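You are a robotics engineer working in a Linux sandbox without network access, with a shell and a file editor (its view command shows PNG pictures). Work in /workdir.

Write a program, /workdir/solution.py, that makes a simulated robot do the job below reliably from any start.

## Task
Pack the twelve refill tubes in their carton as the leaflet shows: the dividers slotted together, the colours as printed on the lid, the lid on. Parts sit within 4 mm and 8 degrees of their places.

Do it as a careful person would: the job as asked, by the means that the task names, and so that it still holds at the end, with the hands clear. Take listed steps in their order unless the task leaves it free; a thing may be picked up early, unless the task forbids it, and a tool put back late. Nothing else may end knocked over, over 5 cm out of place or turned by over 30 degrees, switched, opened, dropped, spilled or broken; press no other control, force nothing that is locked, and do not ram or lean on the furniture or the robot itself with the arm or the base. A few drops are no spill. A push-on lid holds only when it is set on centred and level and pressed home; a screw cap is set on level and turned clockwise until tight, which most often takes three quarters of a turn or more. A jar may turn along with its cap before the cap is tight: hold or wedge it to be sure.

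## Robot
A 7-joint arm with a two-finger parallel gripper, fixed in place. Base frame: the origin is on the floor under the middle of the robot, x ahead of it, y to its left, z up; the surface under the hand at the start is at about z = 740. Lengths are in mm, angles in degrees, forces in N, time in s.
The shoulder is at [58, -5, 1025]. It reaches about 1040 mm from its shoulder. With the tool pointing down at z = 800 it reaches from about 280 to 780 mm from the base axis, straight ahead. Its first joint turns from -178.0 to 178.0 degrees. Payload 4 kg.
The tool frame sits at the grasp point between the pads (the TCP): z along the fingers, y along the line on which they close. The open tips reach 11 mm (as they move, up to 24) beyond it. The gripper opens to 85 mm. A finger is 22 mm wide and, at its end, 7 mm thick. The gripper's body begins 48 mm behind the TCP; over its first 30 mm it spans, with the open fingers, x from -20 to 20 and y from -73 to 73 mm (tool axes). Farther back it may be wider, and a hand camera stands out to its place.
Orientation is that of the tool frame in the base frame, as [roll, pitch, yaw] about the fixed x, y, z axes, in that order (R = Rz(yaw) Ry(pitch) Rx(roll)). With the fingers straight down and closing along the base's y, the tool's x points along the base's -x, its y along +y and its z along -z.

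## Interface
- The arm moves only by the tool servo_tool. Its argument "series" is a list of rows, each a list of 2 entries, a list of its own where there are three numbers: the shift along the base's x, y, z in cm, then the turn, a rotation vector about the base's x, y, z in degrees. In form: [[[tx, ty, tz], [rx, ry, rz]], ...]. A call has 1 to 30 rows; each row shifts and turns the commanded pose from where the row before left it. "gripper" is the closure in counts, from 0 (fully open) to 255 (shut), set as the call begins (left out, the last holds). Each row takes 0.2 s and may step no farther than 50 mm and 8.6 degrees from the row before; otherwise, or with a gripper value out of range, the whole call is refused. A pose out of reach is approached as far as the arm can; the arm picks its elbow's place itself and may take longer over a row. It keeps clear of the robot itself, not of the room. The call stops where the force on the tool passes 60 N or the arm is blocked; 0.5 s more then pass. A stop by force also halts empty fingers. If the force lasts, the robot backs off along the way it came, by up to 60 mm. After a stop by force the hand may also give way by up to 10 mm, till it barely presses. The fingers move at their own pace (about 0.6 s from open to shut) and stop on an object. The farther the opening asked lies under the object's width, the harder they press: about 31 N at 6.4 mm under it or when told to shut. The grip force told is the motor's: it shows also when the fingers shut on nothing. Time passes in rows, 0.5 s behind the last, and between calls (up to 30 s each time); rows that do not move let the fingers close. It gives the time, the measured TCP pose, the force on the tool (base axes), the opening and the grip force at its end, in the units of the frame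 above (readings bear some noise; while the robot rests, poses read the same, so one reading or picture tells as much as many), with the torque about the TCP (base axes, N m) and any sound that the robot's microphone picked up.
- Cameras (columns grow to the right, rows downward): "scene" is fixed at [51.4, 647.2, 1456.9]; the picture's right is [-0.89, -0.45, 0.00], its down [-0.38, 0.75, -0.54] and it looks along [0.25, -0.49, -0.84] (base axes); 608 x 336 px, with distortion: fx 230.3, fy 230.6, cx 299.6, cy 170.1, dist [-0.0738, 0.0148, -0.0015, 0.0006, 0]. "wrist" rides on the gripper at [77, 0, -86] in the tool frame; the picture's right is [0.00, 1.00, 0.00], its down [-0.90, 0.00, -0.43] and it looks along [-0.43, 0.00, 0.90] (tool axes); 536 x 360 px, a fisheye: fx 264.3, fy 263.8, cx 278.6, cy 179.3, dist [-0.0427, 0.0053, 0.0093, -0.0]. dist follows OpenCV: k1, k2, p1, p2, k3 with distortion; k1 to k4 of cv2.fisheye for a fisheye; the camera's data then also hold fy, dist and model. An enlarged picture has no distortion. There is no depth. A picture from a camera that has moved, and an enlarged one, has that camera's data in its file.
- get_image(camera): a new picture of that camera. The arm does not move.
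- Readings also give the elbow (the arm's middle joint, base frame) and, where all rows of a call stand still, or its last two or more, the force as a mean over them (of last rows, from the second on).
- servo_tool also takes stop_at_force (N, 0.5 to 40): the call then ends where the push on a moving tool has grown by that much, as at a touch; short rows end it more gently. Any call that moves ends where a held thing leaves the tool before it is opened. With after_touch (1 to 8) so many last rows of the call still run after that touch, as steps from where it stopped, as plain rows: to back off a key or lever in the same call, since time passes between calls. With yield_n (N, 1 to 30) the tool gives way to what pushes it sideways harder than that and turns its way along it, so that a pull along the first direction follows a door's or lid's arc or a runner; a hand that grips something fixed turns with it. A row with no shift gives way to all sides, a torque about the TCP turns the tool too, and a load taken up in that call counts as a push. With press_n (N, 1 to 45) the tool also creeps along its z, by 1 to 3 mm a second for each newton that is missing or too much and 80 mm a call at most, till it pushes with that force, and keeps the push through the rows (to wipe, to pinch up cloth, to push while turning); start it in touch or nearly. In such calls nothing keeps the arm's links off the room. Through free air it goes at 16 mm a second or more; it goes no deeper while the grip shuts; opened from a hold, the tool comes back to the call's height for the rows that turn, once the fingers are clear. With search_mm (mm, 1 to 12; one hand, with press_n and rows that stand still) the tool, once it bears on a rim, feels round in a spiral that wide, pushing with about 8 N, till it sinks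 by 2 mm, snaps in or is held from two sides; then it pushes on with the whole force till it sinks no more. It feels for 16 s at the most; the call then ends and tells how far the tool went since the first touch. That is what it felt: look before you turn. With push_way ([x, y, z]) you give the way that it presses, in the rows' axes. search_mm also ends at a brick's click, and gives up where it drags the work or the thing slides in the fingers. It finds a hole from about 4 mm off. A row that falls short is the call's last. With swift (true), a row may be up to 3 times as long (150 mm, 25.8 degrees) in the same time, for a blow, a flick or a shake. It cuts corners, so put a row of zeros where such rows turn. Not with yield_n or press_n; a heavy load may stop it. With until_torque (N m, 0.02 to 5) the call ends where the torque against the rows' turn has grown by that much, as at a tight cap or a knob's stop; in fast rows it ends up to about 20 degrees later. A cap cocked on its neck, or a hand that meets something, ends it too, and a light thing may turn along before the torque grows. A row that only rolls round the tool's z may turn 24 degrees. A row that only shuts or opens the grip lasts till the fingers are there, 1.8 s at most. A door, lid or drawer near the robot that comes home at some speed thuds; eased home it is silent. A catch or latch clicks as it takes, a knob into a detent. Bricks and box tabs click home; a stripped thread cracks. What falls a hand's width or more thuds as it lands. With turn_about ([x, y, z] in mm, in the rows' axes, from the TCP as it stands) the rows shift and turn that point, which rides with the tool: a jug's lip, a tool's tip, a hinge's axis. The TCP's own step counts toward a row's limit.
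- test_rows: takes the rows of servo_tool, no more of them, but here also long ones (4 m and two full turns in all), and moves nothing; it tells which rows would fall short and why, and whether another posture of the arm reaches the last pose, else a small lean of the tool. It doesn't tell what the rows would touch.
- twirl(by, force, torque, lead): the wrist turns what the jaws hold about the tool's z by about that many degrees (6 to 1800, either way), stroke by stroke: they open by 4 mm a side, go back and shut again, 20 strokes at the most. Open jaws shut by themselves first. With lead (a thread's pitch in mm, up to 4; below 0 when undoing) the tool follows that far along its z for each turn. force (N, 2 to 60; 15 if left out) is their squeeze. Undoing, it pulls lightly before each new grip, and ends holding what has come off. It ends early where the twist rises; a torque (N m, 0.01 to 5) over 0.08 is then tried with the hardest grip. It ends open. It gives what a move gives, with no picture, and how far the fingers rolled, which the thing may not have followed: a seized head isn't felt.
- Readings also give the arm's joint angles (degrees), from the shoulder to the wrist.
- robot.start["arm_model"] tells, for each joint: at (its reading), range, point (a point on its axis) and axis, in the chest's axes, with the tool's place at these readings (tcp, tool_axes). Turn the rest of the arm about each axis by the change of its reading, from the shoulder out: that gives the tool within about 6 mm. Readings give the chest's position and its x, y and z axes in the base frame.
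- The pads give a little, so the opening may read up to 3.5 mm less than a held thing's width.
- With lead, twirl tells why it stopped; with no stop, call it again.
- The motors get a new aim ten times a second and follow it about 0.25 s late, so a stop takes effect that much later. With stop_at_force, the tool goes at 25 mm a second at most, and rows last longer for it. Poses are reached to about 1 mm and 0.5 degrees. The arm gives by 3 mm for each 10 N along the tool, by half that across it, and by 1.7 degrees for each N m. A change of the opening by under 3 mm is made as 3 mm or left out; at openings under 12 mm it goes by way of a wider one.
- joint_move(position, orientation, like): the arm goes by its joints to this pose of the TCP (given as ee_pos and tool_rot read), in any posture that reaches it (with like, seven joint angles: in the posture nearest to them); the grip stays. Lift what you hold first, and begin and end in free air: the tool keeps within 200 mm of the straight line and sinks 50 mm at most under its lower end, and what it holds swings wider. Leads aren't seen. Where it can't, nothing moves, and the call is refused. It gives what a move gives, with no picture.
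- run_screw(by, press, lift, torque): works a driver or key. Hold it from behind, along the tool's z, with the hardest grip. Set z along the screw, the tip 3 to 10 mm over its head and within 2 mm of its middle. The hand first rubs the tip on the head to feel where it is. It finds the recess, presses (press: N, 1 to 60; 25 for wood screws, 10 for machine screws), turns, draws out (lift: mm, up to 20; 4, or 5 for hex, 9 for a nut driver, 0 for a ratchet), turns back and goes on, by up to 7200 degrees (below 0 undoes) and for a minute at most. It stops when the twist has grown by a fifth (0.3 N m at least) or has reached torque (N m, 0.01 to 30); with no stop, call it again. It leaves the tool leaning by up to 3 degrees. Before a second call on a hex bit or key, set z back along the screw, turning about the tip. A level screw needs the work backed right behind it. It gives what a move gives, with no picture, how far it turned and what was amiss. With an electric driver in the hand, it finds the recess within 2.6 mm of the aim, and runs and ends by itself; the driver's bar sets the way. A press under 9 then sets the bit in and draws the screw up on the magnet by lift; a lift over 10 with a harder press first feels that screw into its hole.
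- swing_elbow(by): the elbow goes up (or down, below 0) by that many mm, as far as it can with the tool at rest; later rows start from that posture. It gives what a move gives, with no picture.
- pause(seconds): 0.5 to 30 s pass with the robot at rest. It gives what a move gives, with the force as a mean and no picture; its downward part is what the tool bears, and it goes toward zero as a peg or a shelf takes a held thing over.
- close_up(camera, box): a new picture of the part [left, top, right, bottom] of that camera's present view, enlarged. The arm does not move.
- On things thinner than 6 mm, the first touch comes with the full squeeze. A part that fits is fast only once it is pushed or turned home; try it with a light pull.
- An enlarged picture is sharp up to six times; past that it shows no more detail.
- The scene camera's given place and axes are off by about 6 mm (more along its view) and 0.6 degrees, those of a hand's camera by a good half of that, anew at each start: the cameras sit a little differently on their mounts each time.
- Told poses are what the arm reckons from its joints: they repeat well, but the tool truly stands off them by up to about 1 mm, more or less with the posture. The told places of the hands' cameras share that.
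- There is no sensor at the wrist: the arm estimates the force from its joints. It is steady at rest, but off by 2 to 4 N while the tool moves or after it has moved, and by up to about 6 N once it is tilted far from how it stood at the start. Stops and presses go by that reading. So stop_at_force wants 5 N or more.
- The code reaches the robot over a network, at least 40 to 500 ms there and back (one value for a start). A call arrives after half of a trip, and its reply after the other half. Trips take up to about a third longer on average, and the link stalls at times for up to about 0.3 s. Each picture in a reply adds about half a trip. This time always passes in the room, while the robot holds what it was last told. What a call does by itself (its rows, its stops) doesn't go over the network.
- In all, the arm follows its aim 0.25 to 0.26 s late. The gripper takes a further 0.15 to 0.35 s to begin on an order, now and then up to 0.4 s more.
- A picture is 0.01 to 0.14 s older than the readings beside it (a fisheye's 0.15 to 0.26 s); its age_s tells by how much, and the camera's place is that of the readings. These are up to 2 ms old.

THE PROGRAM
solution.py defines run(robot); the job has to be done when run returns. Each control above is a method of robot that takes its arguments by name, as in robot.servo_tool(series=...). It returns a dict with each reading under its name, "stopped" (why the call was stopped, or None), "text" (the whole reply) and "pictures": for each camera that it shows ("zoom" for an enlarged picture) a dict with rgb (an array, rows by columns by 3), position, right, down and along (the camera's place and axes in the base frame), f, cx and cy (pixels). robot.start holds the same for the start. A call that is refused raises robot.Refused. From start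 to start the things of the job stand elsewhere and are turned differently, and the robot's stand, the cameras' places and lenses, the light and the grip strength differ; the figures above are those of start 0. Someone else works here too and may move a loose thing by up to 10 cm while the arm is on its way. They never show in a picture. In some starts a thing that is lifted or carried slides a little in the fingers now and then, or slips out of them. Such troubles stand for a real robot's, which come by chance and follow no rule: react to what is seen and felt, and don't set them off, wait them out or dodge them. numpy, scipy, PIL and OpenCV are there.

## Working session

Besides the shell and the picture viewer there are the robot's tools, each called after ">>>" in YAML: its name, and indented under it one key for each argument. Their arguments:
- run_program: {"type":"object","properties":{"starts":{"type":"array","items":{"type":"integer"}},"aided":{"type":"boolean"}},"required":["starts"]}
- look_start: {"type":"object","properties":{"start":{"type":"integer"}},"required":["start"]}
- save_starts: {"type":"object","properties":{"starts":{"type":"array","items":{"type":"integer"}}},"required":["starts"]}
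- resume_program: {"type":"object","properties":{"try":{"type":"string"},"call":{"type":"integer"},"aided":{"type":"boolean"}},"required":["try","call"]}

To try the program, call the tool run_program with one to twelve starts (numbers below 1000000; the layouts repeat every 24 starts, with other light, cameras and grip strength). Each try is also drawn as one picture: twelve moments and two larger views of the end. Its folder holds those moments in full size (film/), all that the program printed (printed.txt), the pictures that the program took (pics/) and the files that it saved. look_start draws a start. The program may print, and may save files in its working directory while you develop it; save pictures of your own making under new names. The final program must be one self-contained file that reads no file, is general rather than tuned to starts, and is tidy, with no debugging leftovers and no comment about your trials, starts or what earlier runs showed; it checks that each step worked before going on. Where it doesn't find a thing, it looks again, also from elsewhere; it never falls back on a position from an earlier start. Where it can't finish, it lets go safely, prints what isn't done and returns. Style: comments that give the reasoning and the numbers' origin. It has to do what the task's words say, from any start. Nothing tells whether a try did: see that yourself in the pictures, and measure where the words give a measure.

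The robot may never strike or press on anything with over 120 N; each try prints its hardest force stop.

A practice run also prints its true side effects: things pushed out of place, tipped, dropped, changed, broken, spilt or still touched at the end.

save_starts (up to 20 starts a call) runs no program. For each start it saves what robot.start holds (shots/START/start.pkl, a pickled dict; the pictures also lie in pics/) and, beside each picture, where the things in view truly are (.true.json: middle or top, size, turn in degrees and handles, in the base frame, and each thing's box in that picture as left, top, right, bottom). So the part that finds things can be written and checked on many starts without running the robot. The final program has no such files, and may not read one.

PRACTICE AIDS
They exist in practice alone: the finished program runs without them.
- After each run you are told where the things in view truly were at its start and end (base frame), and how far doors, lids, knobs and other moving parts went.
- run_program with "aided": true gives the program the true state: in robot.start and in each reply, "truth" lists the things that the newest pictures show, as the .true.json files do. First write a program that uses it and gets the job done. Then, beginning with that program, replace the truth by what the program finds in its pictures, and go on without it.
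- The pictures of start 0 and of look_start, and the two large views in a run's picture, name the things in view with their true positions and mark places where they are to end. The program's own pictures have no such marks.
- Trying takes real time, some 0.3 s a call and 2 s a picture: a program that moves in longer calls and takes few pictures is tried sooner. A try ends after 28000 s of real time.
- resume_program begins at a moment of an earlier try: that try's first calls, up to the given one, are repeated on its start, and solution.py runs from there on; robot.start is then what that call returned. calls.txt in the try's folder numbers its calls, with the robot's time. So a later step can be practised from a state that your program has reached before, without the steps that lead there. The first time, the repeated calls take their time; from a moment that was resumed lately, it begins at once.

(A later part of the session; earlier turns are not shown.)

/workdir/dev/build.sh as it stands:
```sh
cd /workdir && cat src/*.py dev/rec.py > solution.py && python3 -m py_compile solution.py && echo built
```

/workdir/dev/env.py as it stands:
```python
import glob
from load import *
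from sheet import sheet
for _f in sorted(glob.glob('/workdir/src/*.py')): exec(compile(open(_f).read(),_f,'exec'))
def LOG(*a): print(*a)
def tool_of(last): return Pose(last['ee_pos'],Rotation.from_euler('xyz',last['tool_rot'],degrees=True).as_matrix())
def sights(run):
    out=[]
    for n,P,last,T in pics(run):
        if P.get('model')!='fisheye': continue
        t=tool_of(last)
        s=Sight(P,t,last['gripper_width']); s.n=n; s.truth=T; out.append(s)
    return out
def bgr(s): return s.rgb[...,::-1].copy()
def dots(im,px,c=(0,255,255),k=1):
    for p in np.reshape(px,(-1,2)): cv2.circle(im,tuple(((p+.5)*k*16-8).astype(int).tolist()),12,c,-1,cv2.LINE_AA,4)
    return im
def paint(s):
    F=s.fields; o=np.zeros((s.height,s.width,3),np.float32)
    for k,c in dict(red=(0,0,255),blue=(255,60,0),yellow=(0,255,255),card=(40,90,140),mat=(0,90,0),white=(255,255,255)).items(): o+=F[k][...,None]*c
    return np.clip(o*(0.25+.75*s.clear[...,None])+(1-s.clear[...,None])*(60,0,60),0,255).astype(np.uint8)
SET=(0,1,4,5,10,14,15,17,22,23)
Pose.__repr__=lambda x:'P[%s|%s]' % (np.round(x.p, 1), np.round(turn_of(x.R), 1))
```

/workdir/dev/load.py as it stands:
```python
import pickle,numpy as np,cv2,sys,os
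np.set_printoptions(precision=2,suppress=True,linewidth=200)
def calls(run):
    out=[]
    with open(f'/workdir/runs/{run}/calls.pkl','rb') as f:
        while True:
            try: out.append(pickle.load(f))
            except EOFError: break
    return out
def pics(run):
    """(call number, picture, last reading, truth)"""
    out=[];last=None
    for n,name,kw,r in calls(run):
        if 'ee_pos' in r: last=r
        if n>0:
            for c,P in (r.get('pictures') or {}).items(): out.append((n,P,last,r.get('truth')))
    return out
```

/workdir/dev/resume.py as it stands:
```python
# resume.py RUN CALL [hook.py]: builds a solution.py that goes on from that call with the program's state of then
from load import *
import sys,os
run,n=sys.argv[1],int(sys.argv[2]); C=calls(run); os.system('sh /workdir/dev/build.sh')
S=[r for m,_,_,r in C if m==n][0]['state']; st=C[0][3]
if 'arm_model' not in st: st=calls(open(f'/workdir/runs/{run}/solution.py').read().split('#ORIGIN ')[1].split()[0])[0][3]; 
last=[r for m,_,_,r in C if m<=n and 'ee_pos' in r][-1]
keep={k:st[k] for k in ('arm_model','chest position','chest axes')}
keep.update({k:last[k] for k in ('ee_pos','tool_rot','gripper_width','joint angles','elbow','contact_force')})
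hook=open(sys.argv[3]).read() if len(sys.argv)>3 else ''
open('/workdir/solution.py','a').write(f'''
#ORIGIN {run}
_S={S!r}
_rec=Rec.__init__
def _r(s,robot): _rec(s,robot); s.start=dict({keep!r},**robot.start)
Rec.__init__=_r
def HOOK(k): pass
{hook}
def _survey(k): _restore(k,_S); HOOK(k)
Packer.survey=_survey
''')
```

```bash
cd /workdir/dev; diff -rq ../src ../src_v13; python3 resume.py 084_start312 197; tail -5 ../solution.py | cut -c1-200; sed -n 190,205p ../runs/084_start312/calls.txt | cut -c1-200
```

```text
built
Rec.__init__=_r
def HOOK(k): pass

def _survey(k): _restore(k,_S); HOOK(k)
Packer.survey=_survey
190 355.5 s get_image
191 356.7 s servo_tool
192 361.2 s servo_tool
193 361.4 s get_image
194 363.2 s servo_tool
195 365.9 s servo_tool
196 368.1 s servo_tool
197 370.8 s servo_tool
198 370.9 s get_image
199 376.5 s servo_tool
200 376.6 s get_image
201 380.6 s servo_tool
202 380.8 s get_image
203 384.7 s servo_tool
204 384.9 s get_image
205 391.8 s servo_tool
```

>>> resume_program:
  try: "084_start312"
  call: 197
  aided: true

```text
start 312: the program ran to its end; ended at 920 s after 260 calls; force stops 0; side effects: none; picture: runs/092_start312/film.png
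truly, at the start (base frame, mm): tube carton middle [468.0, 501.0, 775.0], turned -47.0 degrees; short divider middle [149.0, 510.0, 770.0], turned 64.0 degrees; short divider middle [177.0, 496.0, 770.0], turned 64.0 degrees; short divider middle [206.0, 482.0, 770.0], turned 64.0 degrees; short divider middle [235.0, 468.0, 770.0], turned 64.0 degrees; short divider middle [264.0, 454.0, 770.0], turned 64.0 degrees; long divider middle [201.0, 640.0, 770.0], turned -45.0 degrees; red refill tube middle [595.0, 362.0, 770.0], turned 30.0 degrees; blue refill tube middle [668.0, 13.0, 770.0], turned -82.0 degrees; yellow refill tube middle [827.0, 397.0, 770.0], turned -45.0 degrees; yellow refill tube middle [441.0, 320.0, 770.0], turned -85.0 degrees; red refill tube middle [409.0, 391.0, 770.0], turned 156.0 degrees; blue refill tube middle [716.0, 138.0, 770.0], turned 23.0 degrees; blue refill tube middle [560.0, 216.0, 770.0], turned -140.0 degrees; red refill tube middle [499.0, 112.0, 770.0], turned 149.0 degrees; yellow refill tube middle [333.0, 312.0, 770.0], turned 88.0 degrees
truly, at the end (base frame, mm): tube carton middle [470.0, 501.0, 775.0], turned -47.0 degrees; tube carton lid middle [470.0, 502.0, 812.0], turned -47.0 degrees; leaflet middle [631.0, 607.0, 873.0], turned -45.0 degrees; short divider holder middle [207.0, 482.0, 752.0], turned 64.0 degrees; long divider holder middle [201.0, 640.0, 752.0], turned -45.0 degrees
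Again: the red tube could not be taken where it lay
Again: the red tube slipped out of the fingers
Packed.
```

```bash
cd /workdir; python3 dev/clean.py; grep -nE "LOG|open\(|truth|pickle|import " solution.py; cp solution.py dev/final_5.py; cat dev/final.py; cd dev; python3 final.py 092_start312
```

```text
2548 lines; 0 over 120; 0 trailing
7:from bisect import bisect_left
8:from contextlib import suppress
9:from copy import copy
10:from functools import cached_property
11:from itertools import product
13:import cv2
14:import numpy as np
15:from scipy import ndimage
16:from scipy.optimize import least_squares
17:from scipy.spatial import ConvexHull, cKDTree
18:from scipy.spatial.transform import Rotation
from env import *
import re
for run in sys.argv[1:]:
    best={}
    C=calls(run); carton=None; T=[]
    for n,_,_,r in C:
        t=r.get('truth') or []
        k=[x for x in t if 'refill tube' in x['name'] and abs(x['centre'][2]-773)<1.5]
        if len(k)>=len(T) and any(x['name']=='tube carton' for x in t): T=k; carton=[x for x in t if x['name']=='tube carton'][0]
    if not carton: print(run,'no truth'); continue
    P=Pose.flat(*carton['centre'],carton['yaw']); o=[]
    L=np.array([P.local(x['centre'])[:2] for x in T]).reshape(-1,2)
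    for x,l in zip(T,L):
        u=(np.round(l[0]/44-.5)+.5)*44; v=np.sign(l[1])*22.25
        o.append((v,u,x['name'][0],*(l-(u,v))))
    o.sort()
    print(run,len(o),' '.join(f"{c}({a:.0f},{b:.0f})" for v,u,c,a,b in o),'max %.1f'%max([np.hypot(a,b) for *_,a,b in o] or [0]))
092_start312 9 y(-1,1) y(1,-2) r(-1,-0) b(-1,-0) b(0,-1) r(0,1) y(-0,-0) b(-0,-0) r(0,-1) max 1.9
```

View /workdir/runs/092_start312/film.png

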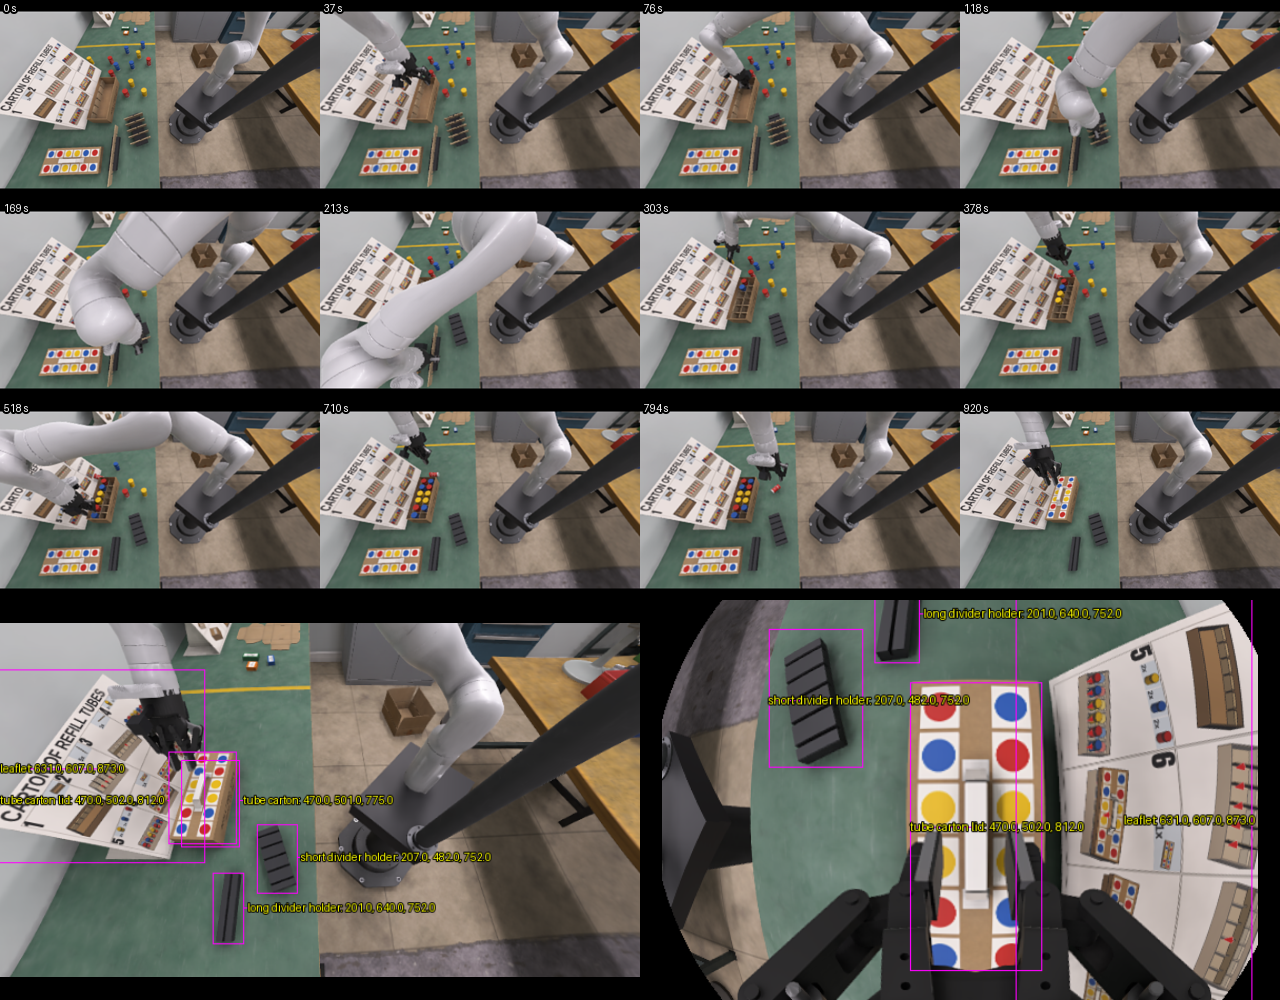

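>>> run_program:
  starts: [1068,1069,1070,1071,1072,1073,1074,1075,1076,1077,1078,1079]

```text
start 1068: the program ran to its end; ended at 613 s after 351 calls; force stops 0; side effects: none; picture: runs/093_start1068/film.png
truly, at the start (base frame, mm): tube carton middle [437.0, 413.0, 775.0], turned -47.0 degrees; short divider middle [94.0, 551.0, 770.0], turned 34.0 degrees; short divider middle [112.0, 525.0, 770.0], turned 34.0 degrees; short divider middle [130.0, 498.0, 770.0], turned 34.0 degrees; short divider middle [148.0, 472.0, 770.0], turned 34.0 degrees; short divider middle [166.0, 445.0, 770.0], turned 34.0 degrees; long divider middle [185.0, 601.0, 770.0], turned -47.0 degrees; red refill tube middle [447.0, 561.0, 770.0], turned -65.0 degrees; blue refill tube middle [593.0, 261.0, 770.0], turned 108.0 degrees; yellow refill tube middle [236.0, 325.0, 770.0], turned -115.0 degrees; red refill tube middle [621.0, 191.0, 770.0], turned 14.0 degrees; blue refill tube middle [538.0, 483.0, 770.0], turned 68.0 degrees; blue refill tube middle [370.0, 199.0, 770.0], turned -25.0 degrees; red refill tube middle [619.0, 401.0, 770.0], turned 35.0 degrees; yellow refill tube middle [273.0, 437.0, 770.0], turned 172.0 degrees; yellow refill tube middle [500.0, 158.0, 770.0], turned -70.0 degrees
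truly, at the end (base frame, mm): tube carton middle [439.0, 414.0, 775.0], turned -46.0 degrees; tube carton lid middle [440.0, 413.0, 812.0], turned -46.0 degrees; leaflet middle [621.0, 640.0, 873.0], turned -49.0 degrees; long divider holder middle [185.0, 601.0, 752.0], turned -47.0 degrees; short divider holder middle [133.0, 496.0, 752.0], turned 35.0 degrees
Packed.

start 1069: the program ran to its end; ended at 735 s after 335 calls; force stops 0; side effects: none; picture: runs/093_start1069/film.png
truly, at the start (base frame, mm): tube carton middle [346.0, 582.0, 775.0], turned -54.0 degrees; short divider middle [-80.0, 689.0, 770.0], turned 42.0 degrees; short divider middle [-59.0, 665.0, 770.0], turned 42.0 degrees; short divider middle [-37.0, 641.0, 770.0], turned 42.0 degrees; short divider middle [-16.0, 617.0, 770.0], turned 42.0 degrees; short divider middle [5.0, 593.0, 770.0], turned 42.0 degrees; long divider middle [85.0, 656.0, 770.0], turned -34.0 degrees; red refill tube middle [363.0, 388.0, 770.0], turned -134.0 degrees; blue refill tube middle [389.0, 323.0, 770.0], turned -52.0 degrees; yellow refill tube middle [691.0, 411.0, 770.0], turned -17.0 degrees; yellow refill tube middle [533.0, 130.0, 770.0], turned -84.0 degrees; red refill tube middle [588.0, 404.0, 770.0], turned 161.0 degrees; blue refill tube middle [478.0, 424.0, 770.0], turned 93.0 degrees; blue refill tube middle [651.0, 289.0, 770.0], turned 32.0 degrees; red refill tube middle [247.0, 341.0, 770.0], turned -151.0 degrees; yellow refill tube middle [467.0, 212.0, 770.0], turned 130.0 degrees
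truly, at the end (base frame, mm): tube carton middle [345.0, 582.0, 775.0], turned -55.0 degrees; tube carton lid middle [346.0, 582.0, 812.0], turned -55.0 degrees; leaflet middle [534.0, 705.0, 873.0], turned -51.0 degrees; long divider holder middle [86.0, 656.0, 752.0], turned -35.0 degrees; short divider holder middle [-36.0, 639.0, 752.0], turned 41.0 degrees
Packed.

start 1070: the program ran to its end; ended at 867 s after 372 calls; force stops 0; side effects: none; picture: runs/093_start1070/film.png
truly, at the start (base frame, mm): tube carton middle [722.0, 186.0, 775.0], turned -91.0 degrees; short divider middle [487.0, 587.0, 770.0], turned 3.0 degrees; short divider middle [489.0, 555.0, 770.0], turned 3.0 degrees; short divider middle [491.0, 523.0, 770.0], turned 3.0 degrees; short divider middle [492.0, 491.0, 770.0], turned 3.0 degrees; short divider middle [494.0, 459.0, 770.0], turned 3.0 degrees; long divider middle [586.0, 448.0, 770.0], turned -90.0 degrees; red refill tube middle [578.0, -54.0, 770.0], turned 88.0 degrees; blue refill tube middle [706.0, -193.0, 770.0], turned 60.0 degrees; yellow refill tube middle [591.0, 117.0, 770.0], turned 24.0 degrees; yellow refill tube middle [669.0, 12.0, 770.0], turned -81.0 degrees; red refill tube middle [444.0, 45.0, 770.0], turned 86.0 degrees; blue refill tube middle [570.0, -315.0, 770.0], turned 133.0 degrees; blue refill tube middle [502.0, -131.0, 770.0], turned 98.0 degrees; red refill tube middle [590.0, 23.0, 770.0], turned -179.0 degrees; yellow refill tube middle [632.0, -241.0, 770.0], turned -31.0 degrees
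truly, at the end (base frame, mm): tube carton middle [723.0, 186.0, 775.0], turned -92.0 degrees; tube carton lid middle [723.0, 186.0, 812.0], turned 88.0 degrees; leaflet middle [948.0, 154.0, 873.0], turned -87.0 degrees; long divider holder middle [585.0, 448.0, 752.0], turned -90.0 degrees
Again: the short divider slipped out of the fingers
Packed.

start 1071: the program ran to its end; ended at 591 s after 339 calls; force stops 0; side effects: none; picture: runs/093_start1071/film.png
truly, at the start (base frame, mm): tube carton middle [335.0, 505.0, 775.0], turned -42.0 degrees; short divider middle [17.0, 572.0, 770.0], turned 54.0 degrees; short divider middle [43.0, 553.0, 770.0], turned 54.0 degrees; short divider middle [69.0, 534.0, 770.0], turned 54.0 degrees; short divider middle [95.0, 516.0, 770.0], turned 54.0 degrees; short divider middle [121.0, 497.0, 770.0], turned 54.0 degrees; long divider middle [53.0, 698.0, 770.0], turned -51.0 degrees; red refill tube middle [516.0, 379.0, 770.0], turned -107.0 degrees; blue refill tube middle [506.0, 189.0, 770.0], turned -67.0 degrees; yellow refill tube middle [653.0, 143.0, 770.0], turned 50.0 degrees; yellow refill tube middle [488.0, 323.0, 770.0], turned 125.0 degrees; red refill tube middle [265.0, 417.0, 770.0], turned -11.0 degrees; blue refill tube middle [243.0, 303.0, 770.0], turned 138.0 degrees; blue refill tube middle [496.0, 485.0, 770.0], turned -11.0 degrees; red refill tube middle [640.0, 309.0, 770.0], turned 20.0 degrees; yellow refill tube middle [383.0, 306.0, 770.0], turned -160.0 degrees
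truly, at the end (base frame, mm): tube carton middle [336.0, 505.0, 775.0], turned -43.0 degrees; tube carton lid middle [335.0, 505.0, 812.0], turned -43.0 degrees; leaflet middle [544.0, 703.0, 873.0], turned -51.0 degrees; short divider holder middle [69.0, 535.0, 752.0], turned 54.0 degrees; long divider holder middle [53.0, 698.0, 752.0], turned -51.0 degrees
Packed.

start 1072: the program ran to its end; ended at 677 s after 374 calls; force stops 0; side effects: none; picture: runs/093_start1072/film.png
truly, at the start (base frame, mm): tube carton middle [375.0, 481.0, 775.0], turned -46.0 degrees; short divider middle [54.0, 593.0, 770.0], turned 42.0 degrees; short divider middle [75.0, 569.0, 770.0], turned 42.0 degrees; short divider middle [97.0, 545.0, 770.0], turned 42.0 degrees; short divider middle [118.0, 521.0, 770.0], turned 42.0 degrees; short divider middle [139.0, 497.0, 770.0], turned 42.0 degrees; long divider middle [131.0, 652.0, 770.0], turned -42.0 degrees; red refill tube middle [645.0, 237.0, 770.0], turned -66.0 degrees; blue refill tube middle [782.0, 315.0, 770.0], turned -132.0 degrees; yellow refill tube middle [578.0, 407.0, 770.0], turned -174.0 degrees; yellow refill tube middle [329.0, 315.0, 770.0], turned 90.0 degrees; red refill tube middle [562.0, 15.0, 770.0], turned -152.0 degrees; blue refill tube middle [514.0, 492.0, 770.0], turned -52.0 degrees; blue refill tube middle [286.0, 366.0, 770.0], turned 101.0 degrees; red refill tube middle [697.0, 206.0, 770.0], turned 142.0 degrees; yellow refill tube middle [560.0, 166.0, 770.0], turned -125.0 degrees
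truly, at the end (base frame, mm): tube carton middle [376.0, 480.0, 775.0], turned -46.0 degrees; tube carton lid middle [376.0, 480.0, 812.0], turned -46.0 degrees; leaflet middle [588.0, 630.0, 873.0], turned -46.0 degrees; short divider holder middle [98.0, 544.0, 752.0], turned 41.0 degrees; long divider holder middle [131.0, 652.0, 752.0], turned -42.0 degrees
Again: the lid slipped out of the fingers
Packed.

start 1073: the program ran to its end; ended at 683 s after 337 calls; force stops 0; side effects: none; picture: runs/093_start1073/film.png
truly, at the start (base frame, mm): tube carton middle [392.0, 527.0, 775.0], turned 50.0 degrees; short divider middle [80.0, 633.0, 770.0], turned 45.0 degrees; short divider middle [103.0, 610.0, 770.0], turned 45.0 degrees; short divider middle [125.0, 587.0, 770.0], turned 45.0 degrees; short divider middle [148.0, 565.0, 770.0], turned 45.0 degrees; short divider middle [170.0, 542.0, 770.0], turned 45.0 degrees; long divider middle [171.0, 684.0, 770.0], turned -44.0 degrees; red refill tube middle [564.0, 515.0, 770.0], turned 135.0 degrees; blue refill tube middle [501.0, 414.0, 770.0], turned 130.0 degrees; yellow refill tube middle [565.0, 375.0, 770.0], turned 31.0 degrees; yellow refill tube middle [496.0, 189.0, 770.0], turned -34.0 degrees; red refill tube middle [546.0, 288.0, 770.0], turned 29.0 degrees; blue refill tube middle [396.0, 261.0, 770.0], turned 172.0 degrees; blue refill tube middle [655.0, 227.0, 770.0], turned 19.0 degrees; red refill tube middle [437.0, 216.0, 770.0], turned 1.0 degrees; yellow refill tube middle [320.0, 346.0, 770.0], turned -12.0 degrees
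truly, at the end (base frame, mm): tube carton middle [394.0, 531.0, 775.0], turned 50.0 degrees; tube carton lid middle [394.0, 532.0, 812.0], turned -130.0 degrees; long divider holder middle [171.0, 684.0, 752.0], turned -45.0 degrees; short divider holder middle [126.0, 587.0, 752.0], turned 44.0 degrees; leaflet middle [695.0, 632.0, 873.0], turned -39.0 degrees
Packed.

start 1074: the program ran to its end; ended at 639 s after 334 calls; force stops 0; side effects: none; picture: runs/093_start1074/film.png
truly, at the start (base frame, mm): tube carton middle [469.0, 325.0, 775.0], turned 129.0 degrees; short divider middle [11.0, 567.0, 770.0], turned 64.0 degrees; short divider middle [40.0, 553.0, 770.0], turned 64.0 degrees; short divider middle [68.0, 539.0, 770.0], turned 64.0 degrees; short divider middle [97.0, 525.0, 770.0], turned 64.0 degrees; short divider middle [126.0, 511.0, 770.0], turned 64.0 degrees; long divider middle [226.0, 541.0, 770.0], turned -53.0 degrees; red refill tube middle [573.0, 122.0, 770.0], turned -100.0 degrees; blue refill tube middle [609.0, 422.0, 770.0], turned -118.0 degrees; yellow refill tube middle [690.0, 273.0, 770.0], turned -16.0 degrees; yellow refill tube middle [434.0, 134.0, 770.0], turned 134.0 degrees; red refill tube middle [644.0, 366.0, 770.0], turned 82.0 degrees; blue refill tube middle [326.0, 301.0, 770.0], turned -45.0 degrees; blue refill tube middle [624.0, -8.0, 770.0], turned 168.0 degrees; red refill tube middle [685.0, 113.0, 770.0], turned 78.0 degrees; yellow refill tube middle [755.0, 243.0, 770.0], turned -153.0 degrees
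truly, at the end (base frame, mm): tube carton middle [469.0, 326.0, 775.0], turned 129.0 degrees; tube carton lid middle [469.0, 325.0, 812.0], turned 129.0 degrees; leaflet middle [591.0, 647.0, 873.0], turned -44.0 degrees; long divider holder middle [226.0, 541.0, 752.0], turned -53.0 degrees
Packed.

start 1075: the program ran to its end; ended at 587 s after 338 calls; force stops 0; side effects: none; picture: runs/093_start1075/film.png
truly, at the start (base frame, mm): tube carton middle [354.0, 400.0, 775.0], turned -43.0 degrees; short divider middle [6.0, 496.0, 770.0], turned 68.0 degrees; short divider middle [36.0, 484.0, 770.0], turned 68.0 degrees; short divider middle [65.0, 472.0, 770.0], turned 68.0 degrees; short divider middle [95.0, 460.0, 770.0], turned 68.0 degrees; short divider middle [125.0, 448.0, 770.0], turned 68.0 degrees; long divider middle [88.0, 616.0, 770.0], turned -45.0 degrees; red refill tube middle [313.0, 281.0, 770.0], turned -36.0 degrees; blue refill tube middle [518.0, 265.0, 770.0], turned 82.0 degrees; yellow refill tube middle [544.0, 197.0, 770.0], turned 156.0 degrees; yellow refill tube middle [496.0, 86.0, 770.0], turned -178.0 degrees; red refill tube middle [322.0, 137.0, 770.0], turned -159.0 degrees; blue refill tube middle [246.0, 353.0, 770.0], turned 79.0 degrees; blue refill tube middle [434.0, 183.0, 770.0], turned -150.0 degrees; red refill tube middle [426.0, 73.0, 770.0], turned -32.0 degrees; yellow refill tube middle [737.0, 173.0, 770.0], turned -40.0 degrees
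truly, at the end (base frame, mm): tube carton middle [357.0, 400.0, 775.0], turned -43.0 degrees; tube carton lid middle [357.0, 400.0, 812.0], turned 137.0 degrees; leaflet middle [529.0, 578.0, 873.0], turned -43.0 degrees; short divider holder middle [66.0, 472.0, 752.0], turned 67.0 degrees; long divider holder middle [88.0, 617.0, 752.0], turned -46.0 degrees
Packed.

start 1076: the program ran to its end; ended at 657 s after 338 calls; force stops 0; side effects: none; picture: runs/093_start1076/film.png
truly, at the start (base frame, mm): tube carton middle [240.0, 388.0, 775.0], turned -126.0 degrees; short divider middle [40.0, 524.0, 770.0], turned 40.0 degrees; short divider middle [60.0, 500.0, 770.0], turned 40.0 degrees; short divider middle [81.0, 475.0, 770.0], turned 40.0 degrees; short divider middle [102.0, 451.0, 770.0], turned 40.0 degrees; short divider middle [122.0, 426.0, 770.0], turned 40.0 degrees; long divider middle [111.0, 594.0, 770.0], turned -50.0 degrees; red refill tube middle [376.0, 219.0, 770.0], turned 116.0 degrees; blue refill tube middle [452.0, 72.0, 770.0], turned 170.0 degrees; yellow refill tube middle [546.0, 261.0, 770.0], turned 90.0 degrees; yellow refill tube middle [429.0, 257.0, 770.0], turned -148.0 degrees; red refill tube middle [520.0, 343.0, 770.0], turned 32.0 degrees; blue refill tube middle [456.0, 474.0, 770.0], turned -164.0 degrees; blue refill tube middle [432.0, 143.0, 770.0], turned -85.0 degrees; red refill tube middle [575.0, 149.0, 770.0], turned -17.0 degrees; yellow refill tube middle [311.0, 297.0, 770.0], turned 82.0 degrees
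truly, at the end (base frame, mm): tube carton middle [242.0, 392.0, 775.0], turned -125.0 degrees; tube carton lid middle [242.0, 393.0, 812.0], turned -125.0 degrees; short divider holder middle [83.0, 473.0, 752.0], turned 40.0 degrees; long divider holder middle [111.0, 594.0, 752.0], turned -50.0 degrees; leaflet middle [533.0, 628.0, 873.0], turned -44.0 degrees
Packed.

start 1077: the program ran to its end; ended at 637 s after 362 calls; force stops 0; side effects: none; picture: runs/093_start1077/film.png
truly, at the start (base frame, mm): tube carton middle [342.0, 472.0, 775.0], turned 94.0 degrees; short divider middle [17.0, 640.0, 770.0], turned 53.0 degrees; short divider middle [42.0, 621.0, 770.0], turned 53.0 degrees; short divider middle [68.0, 602.0, 770.0], turned 53.0 degrees; short divider middle [93.0, 582.0, 770.0], turned 53.0 degrees; short divider middle [119.0, 563.0, 770.0], turned 53.0 degrees; long divider middle [99.0, 750.0, 770.0], turned -58.0 degrees; red refill tube middle [441.0, 282.0, 770.0], turned 69.0 degrees; blue refill tube middle [605.0, 262.0, 770.0], turned 92.0 degrees; yellow refill tube middle [612.0, 396.0, 770.0], turned -163.0 degrees; yellow refill tube middle [434.0, 177.0, 770.0], turned -19.0 degrees; red refill tube middle [549.0, 60.0, 770.0], turned -3.0 degrees; blue refill tube middle [640.0, 339.0, 770.0], turned 29.0 degrees; blue refill tube middle [651.0, 519.0, 770.0], turned 32.0 degrees; red refill tube middle [684.0, 144.0, 770.0], turned 85.0 degrees; yellow refill tube middle [210.0, 359.0, 770.0], turned -179.0 degrees
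truly, at the end (base frame, mm): tube carton middle [342.0, 472.0, 775.0], turned 93.0 degrees; tube carton lid middle [342.0, 473.0, 812.0], turned -86.0 degrees; short divider holder middle [68.0, 601.0, 752.0], turned 53.0 degrees; leaflet middle [548.0, 779.0, 873.0], turned -43.0 degrees; long divider holder middle [99.0, 750.0, 752.0], turned -58.0 degrees
Again: the long divider slipped out of the fingers
Packed.

start 1078: the program ran to its end; ended at 788 s after 423 calls; force stops 0; side effects: none; picture: runs/093_start1078/film.png
truly, at the start (base frame, mm): tube carton middle [525.0, 465.0, 775.0], turned 128.0 degrees; short divider middle [90.0, 618.0, 770.0], turned 58.0 degrees; short divider middle [117.0, 601.0, 770.0], turned 58.0 degrees; short divider middle [144.0, 584.0, 770.0], turned 58.0 degrees; short divider middle [171.0, 567.0, 770.0], turned 58.0 degrees; short divider middle [198.0, 550.0, 770.0], turned 58.0 degrees; long divider middle [271.0, 617.0, 770.0], turned -43.0 degrees; red refill tube middle [422.0, 611.0, 770.0], turned -143.0 degrees; blue refill tube middle [656.0, 324.0, 770.0], turned -34.0 degrees; yellow refill tube middle [285.0, 501.0, 770.0], turned -68.0 degrees; yellow refill tube middle [726.0, 141.0, 770.0], turned 87.0 degrees; red refill tube middle [440.0, 263.0, 770.0], turned 35.0 degrees; blue refill tube middle [704.0, 217.0, 770.0], turned -104.0 degrees; blue refill tube middle [624.0, 172.0, 770.0], turned 157.0 degrees; red refill tube middle [691.0, 27.0, 770.0], turned 103.0 degrees; yellow refill tube middle [354.0, 421.0, 770.0], turned 40.0 degrees
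truly, at the end (base frame, mm): tube carton lid middle [527.0, 465.0, 812.0], turned -52.0 degrees; leaflet middle [753.0, 655.0, 873.0], turned -48.0 degrees; long divider holder middle [272.0, 618.0, 752.0], turned -43.0 degrees; short divider holder middle [146.0, 583.0, 752.0], turned 58.0 degrees
Again: the long divider slipped out of the fingers
Again: the blue tube slipped out of the fingers
Packed.

start 1079: the program ran to its end; ended at 618 s after 341 calls; force stops 0; side effects: none; picture: runs/093_start1079/film.png
truly, at the start (base frame, mm): tube carton middle [460.0, -511.0, 775.0], turned 177.0 degrees; short divider middle [764.0, -343.0, 770.0], turned -99.0 degrees; short divider middle [732.0, -338.0, 770.0], turned -99.0 degrees; short divider middle [701.0, -333.0, 770.0], turned -99.0 degrees; short divider middle [669.0, -329.0, 770.0], turned -99.0 degrees; short divider middle [637.0, -324.0, 770.0], turned -99.0 degrees; long divider middle [759.0, -443.0, 770.0], turned 177.0 degrees; red refill tube middle [35.0, -308.0, 770.0], turned 4.0 degrees; blue refill tube middle [43.0, -496.0, 770.0], turned 25.0 degrees; yellow refill tube middle [384.0, -403.0, 770.0], turned 143.0 degrees; yellow refill tube middle [173.0, -564.0, 770.0], turned 4.0 degrees; red refill tube middle [175.0, -492.0, 770.0], turned -179.0 degrees; blue refill tube middle [215.0, -376.0, 770.0], turned -77.0 degrees; blue refill tube middle [280.0, -454.0, 770.0], turned -63.0 degrees; red refill tube middle [115.0, -410.0, 770.0], turned 66.0 degrees; yellow refill tube middle [554.0, -294.0, 770.0], turned -33.0 degrees
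truly, at the end (base frame, mm): tube carton middle [461.0, -511.0, 775.0], turned 177.0 degrees; tube carton lid middle [460.0, -511.0, 812.0], turned 177.0 degrees; leaflet middle [405.0, -765.0, 873.0], turned 178.0 degrees; short divider holder middle [702.0, -334.0, 752.0], turned -99.0 degrees; long divider holder middle [759.0, -443.0, 752.0], turned 177.0 degrees
Packed.
```

```bash
cd /workdir/dev; cat verify.py; cd ..; python3 dev/verify.py 093 1068:439,414,-46 1069:345,582,-55 1070:723,186,-92 1071:336,505,-43 1072:376,480,-46 1073:394,531,50 1074:469,326,129 1075:357,400,-43 1076:242,392,-125 1077:342,472,93 1078:527,465,128 1079:461,-511,177
```

```text
# verify.py BATCH start:x,y,yaw ...: the carton from above just before the lid went on, and the lid at the end
import sys,glob,json,cv2,numpy as np
sys.path.insert(0,'/workdir/dev'); from final_1 import View,Pose
def view(f):
    d=json.load(open(f[:-3]+'json')); d['rgb']=cv2.imread(f); return View(d)
def top(v,c,z,k=1.05):
    u,w=np.meshgrid(np.arange(-150,150,1/k),np.arange(68,-68,-1/k))
    px=v.project(c(np.stack([u,w,0*u+z],-1))).astype(np.float32)
    return cv2.remap(v.rgb,px,None,cv2.INTER_LINEAR)
def colours(v,c,z,row):
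    s=''
    for w in (row,-row):
        for u in 44*np.arange(-2.5,3):
            x,y=v.project(c([u,w,z])).round().astype(int)
            if not(2<x<534 and 2<y<358): s+='?'; continue
            h,sat,val=cv2.cvtColor(np.median(v.rgb[y-2:y+3,x-2:x+3].reshape(-1,3),0).astype(np.uint8)[None,None],cv2.COLOR_BGR2HSV)[0,0]
            s+='?' if sat<110 or val<90 else 'R' if h<8 or h>165 else 'Y' if 19<h<38 else 'B' if 95<h<130 else '?'
    return s
tiles=[]
for a in sys.argv[2:]:
    s,p=a.split(':'); x,y,yaw=map(float,p.split(',')); c=Pose.flat(x,y,0,yaw)
    F=sorted(glob.glob(f'/workdir/runs/{sys.argv[1]}_start{s}/pics/*_wrist.png'),key=lambda f:int(f.split('/')[-1].split('_')[0]))
    V=[view(f) for f in F[-40:]]
    def bare(v):  # no white print over the carton
        t=top(v,c,825)[20:-20,20:-20]; return (t.min(-1)>150).mean()<0.06
    near=[v for v in V if np.linalg.norm(v.pose.p[:2]-c.p[:2])<170 and v.pose.p[2]>985 and bare(v)]
    ins=max(near[-3:],key=lambda v:-colours(v,c,803,22).count('?'))
    A,B=top(ins,c,803),top(V[-1],c,825.5)
    print(s,colours(ins,c,803,22),colours(V[-1],c,825.5,33))
    cv2.putText(A,s,(2,12),0,0.45,(0,255,255),1); tiles.append(np.vstack([A,B,np.zeros((6,A.shape[1],3),np.uint8)]))
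while len(tiles)%4: tiles.append(0*tiles[0])
cv2.imwrite('/workdir/tmp/v.png',np.vstack([np.hstack(tiles[i:i+4]) for i in range(0,len(tiles),4)]))
1068 BRYYBRRBYYRB ?RY????BY???
1069 BRYYBRRBYYRB ??R?????B???
1070 BRYYBRRBYYRB ?RY????BY???
1071 BRYYBRRBYYRB BRY???RBY???
1072 BRYYBRRBYYRB BRY??RRBY??B
1073 BRYYBRRBYYRB ??YYB????YRB
1074 BRYYBRRBYYRB BRY???RBY???
1075 BRYYBRRBYYRB ????B????YR?
1076 BRYYBRRBYYRB ?R?????BY???
1077 BRYYBRRBYYRB ????R??B??B?
1078 BRYYBRRBYYRB B???R?????B?
1079 BRYYBRRBYYR? BRY????BYY??
```

View /workdir/tmp/v.png

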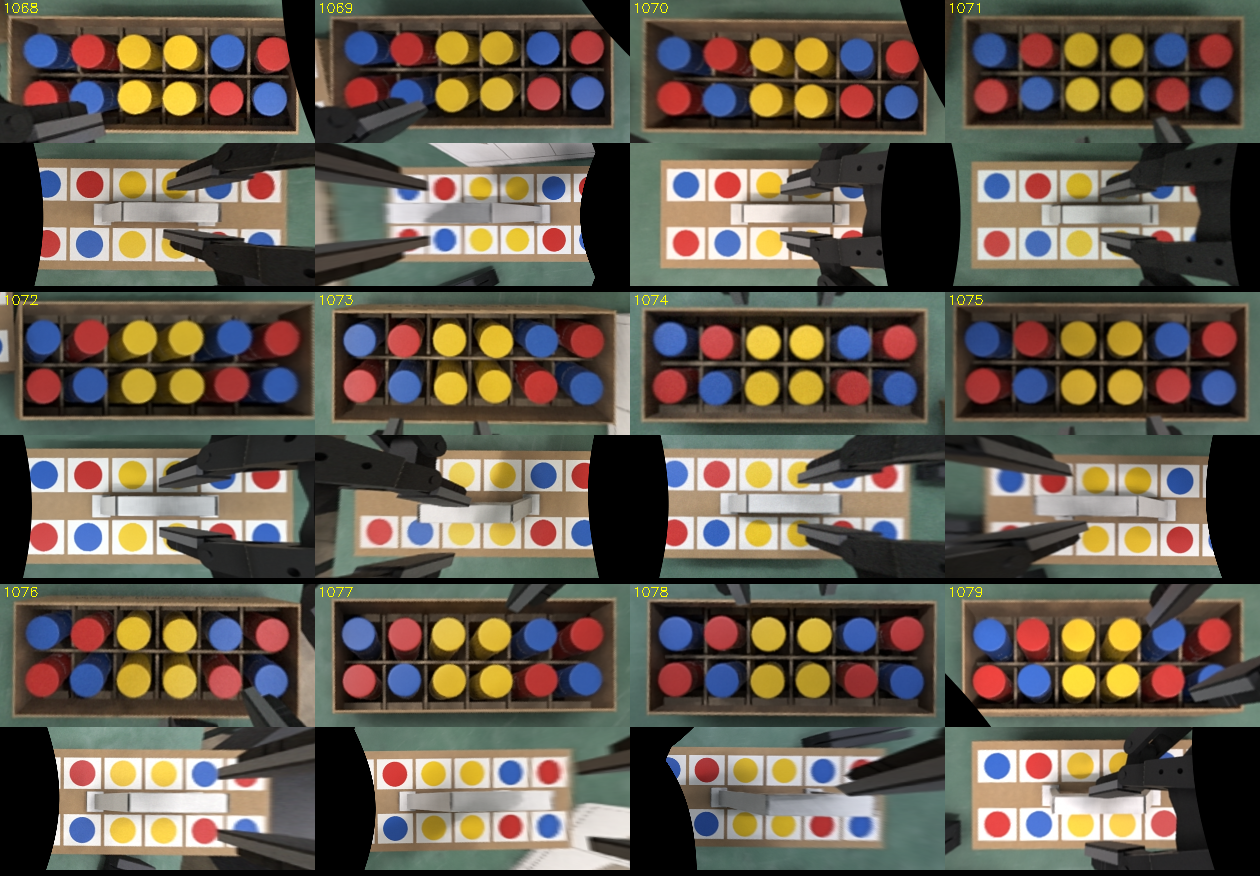

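```bash
cd /workdir; cmp solution.py dev/final_5.py && echo same; grep -nEi "trial|earlier run|start [0-9]|starts|debug|TODO|practice|runs showed|tried" solution.py | head -20; diff dev/final_4.py solution.py; sed -n 1,60p solution.py
```

```text
same
787:        # A long move starts and ends with a row of half the length, so that nothing is jerked.
1137:        """At first the camera is not calibrated, so each sight is tried alone and at any distance. Later a
1231:        """An end that is not found may lie beyond the search, and the other be a false one; so it is tried shifted."""
1811:                if missed < 2.2 or part.is_ready():     # a fallen one is better moved than tried a fourth time
2247:        part and takes along the light rack under one, so there a push is tried first. What did not shift it
684,685c684,685
< def search_tubes(sights, plan, table, colour):
<     """Places where a standing tube's colour fills its section at every height, best first."""
---
> def search_tubes(sights, plan, table, colour, least):
>     """Places where a standing tube's colour fills its section at every height, as (score, pose), best first."""
689,690c689,691
<     peaks = np.argwhere((score == ndimage.maximum_filter(score, int(28 / plan.step))) & (score > 0.7))
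<     return [Pose((*plan.xy[i, j], table + TUBE_HEIGHT / 2)) for i, j in sorted(peaks, key=lambda at: -score[tuple(at)])]
---
>     peaks = np.argwhere((score == ndimage.maximum_filter(score, int(28 / plan.step))) & (score > least))
>     places = [(score[i, j], Pose((*plan.xy[i, j], table + TUBE_HEIGHT / 2))) for i, j in peaks]
>     return sorted(places, key=lambda place: -place[0])
873,875c874,876
<     """`pose` is where it was last seen and `known` whether it is taken to be there still. In its own
<     frame, `shape` is points on it and `body` a box round it."""
<     pose = None
---
>     """`pose` is where it was last seen and `known` whether it is taken to be there still; `glimpse` is where
>     something like it showed. In its own frame, `shape` is points on it and `body` a box round it."""
>     pose = glimpse = None
1089c1090,1091
<         """It may have fallen into one of the carton's free places."""
---
>         """It may have fallen into one of the carton's places, but is not to be confused with a like part there."""
>         alike = [part for part in self.bench.parts if part.name == self.name]
1091c1093
<             if not self.known and not self.bench.packed_at(place):
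---
>             if not (self.known or self.bench.packed_at(place) or any(part.sits(place) for part in alike)):
1462a1465,1480
>     def standing(self, sights, plan, tubes):
>         """Where tubes like these show upright; the lid's dots and a lying tube can look like that too. Glare
>         can bleach a cap and halve the score, so while one is missing a faint place counts if its foot shows."""
>         bench, clear, found = self.bench, 0.7, []
>         least = clear if all(tube.known for tube in tubes) else clear / 2
>         lying = [tube.pose.p for tube in tubes if tube.known and not stands(tube.pose)]
>         for score, guess in search_tubes(sights, plan, bench.table, self.colour, least):
>             if (any(thing.known and thing.covers(guess.p) for thing in (bench.carton, bench.lid))
>                     or any(np.linalg.norm(guess.p - p) < 45 for p in lying)):
>                 continue
>             pose = self.confirm(sights, guess)
>             if (pose and all(np.linalg.norm(pose.p - other.p) > 25 for other in found)
>                     and (score > clear or self.surely_stands(sights, pose))):
>                 found.append(pose)
>         return found
> 
1465,1473c1483,1484
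<         bench = self.bench
<         tubes = [tube for tube in bench.loose(self.colour) if tube is not bench.held]
<         # The lid's dots and a lying tube can look like a standing one.
<         blinds = [bench.carton, bench.lid]
<         lying = [tube.pose.p for tube in tubes if tube.known and not stands(tube.pose)]
<         found = [self.confirm(sights, guess) for guess in search_tubes(sights, plan, bench.table, self.colour)
<                  if not any(thing.known and thing.covers(guess.p) for thing in blinds)
<                  and all(np.linalg.norm(guess.p - p) > 45 for p in lying)]
<         found, unseen = [pose for pose in found if pose], []
---
>         tubes = [tube for tube in self.bench.loose(self.colour) if tube is not self.bench.held]
>         found, unseen = self.standing(sights, plan, tubes), []
1597a1609
>     fringe = 0.7                # in bright light the white squares eat a pixel into the dots
1618c1630,1632
<             pose = self.confirm(sights, guess) if score > 0.4 else None
---
>             pose = None
>             if score > 0.4:
>                 self.glimpse, pose = guess, self.confirm(sights, guess)
2143,2145c2157,2160
<         if thing.pose:
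<             radius, toward = self.reach.polar(thing.pose.p)
<             spots.sort(key=lambda spot: np.linalg.norm(self.reach.point(spot[0] + 90, spot[1], 0) - thing.pose.p))
---
>         last = thing.pose or thing.glimpse
>         if last:
>             radius, toward = self.reach.polar(last.p)
>             spots.sort(key=lambda spot: np.linalg.norm(self.reach.point(spot[0] + 90, spot[1], 0) - last.p))
"""Pack twelve refill tubes in their carton: short dividers, long divider, tubes, lid.

Lengths are in mm, angles in degrees, forces in N. Things are found by fitting their
known shapes to the wrist camera's pictures; every part is looked at just before it is
taken, again in the hand over the carton, and once more after it is let go.
"""
from bisect import bisect_left
from contextlib import suppress
from copy import copy
from functools import cached_property
from itertools import product

import cv2
import numpy as np
from scipy import ndimage
from scipy.optimize import least_squares
from scipy.spatial import ConvexHull, cKDTree
from scipy.spatial.transform import Rotation


# ---------------------------------------------------------------- the parts, measured

TABLE = 740.0                           # as the task gives it; the survey measures it
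COLOURS = ("red", "blue", "yellow")
PITCH = 44.0                            # between grooves, between cells, between the lid's dots
CARTON = np.array([133.0, 53.0, 70.0])  # half length, half width, height
RIM = np.array([131.5, 51.5])           # the middle of the wall's cut edge
FLOOR = 3.0                             # the carton's floor over the table
ROW = 22.25                             # a row of cells from the carton's middle
SHORT, LONG = 50.0, 129.5               # half lengths of the dividers
DIVIDER_HEIGHT, DIVIDER_THICKNESS = 40.0, 3.0
NOTCH = 20.0                            # how deep the dividers are slotted
RACK_HEIGHT, RACK_PITCH = 24.0, 32.0    # the dividers' holders, and the spacing of their slots
RACKED = 50.0                           # a racked divider's top over the table
TUBE_RADIUS, TUBE_HEIGHT = 16.0, 60.0   # the cap is the widest part
BODY_RADIUS, LABEL = 14.8, 7.2          # under the cap; the coloured label begins this high
LID = np.array([136.5, 57.0, 27.0])     # half length, half width, height
DOT_ROW, DOT_RADIUS = 30.8, 13.75       # the printed dots
BAR = np.array([41.0, 9.0, 27.0])       # the handle: half length, half width, top over the lid's
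CAMERA = np.array([76.9, 0.0, -86.3])   # the wrist camera's told place in the tool frame
MAT = np.array([95.0, 122.0, 108.0])    # the table's green mat in neutral light
LEAFLET = np.array([210.0, 297.0, 27.0])  # an A3 sheet: half width, slant height, lean back in degrees


# ---------------------------------------------------------------- geometry

ALONG, ACROSS, UP = np.eye(3)
FINGERS_DOWN = np.diag([1.0, -1.0, -1.0])


def wrap(angle, period=360.0):
    return (angle + period / 2) % period - period / 2


def unit(v):
    return v / np.maximum(np.linalg.norm(v, axis=-1, keepdims=True), 1e-9)


def heading(angle):
    return np.array([np.cos(np.radians(angle)), np.sin(np.radians(angle)), 0.0])
```

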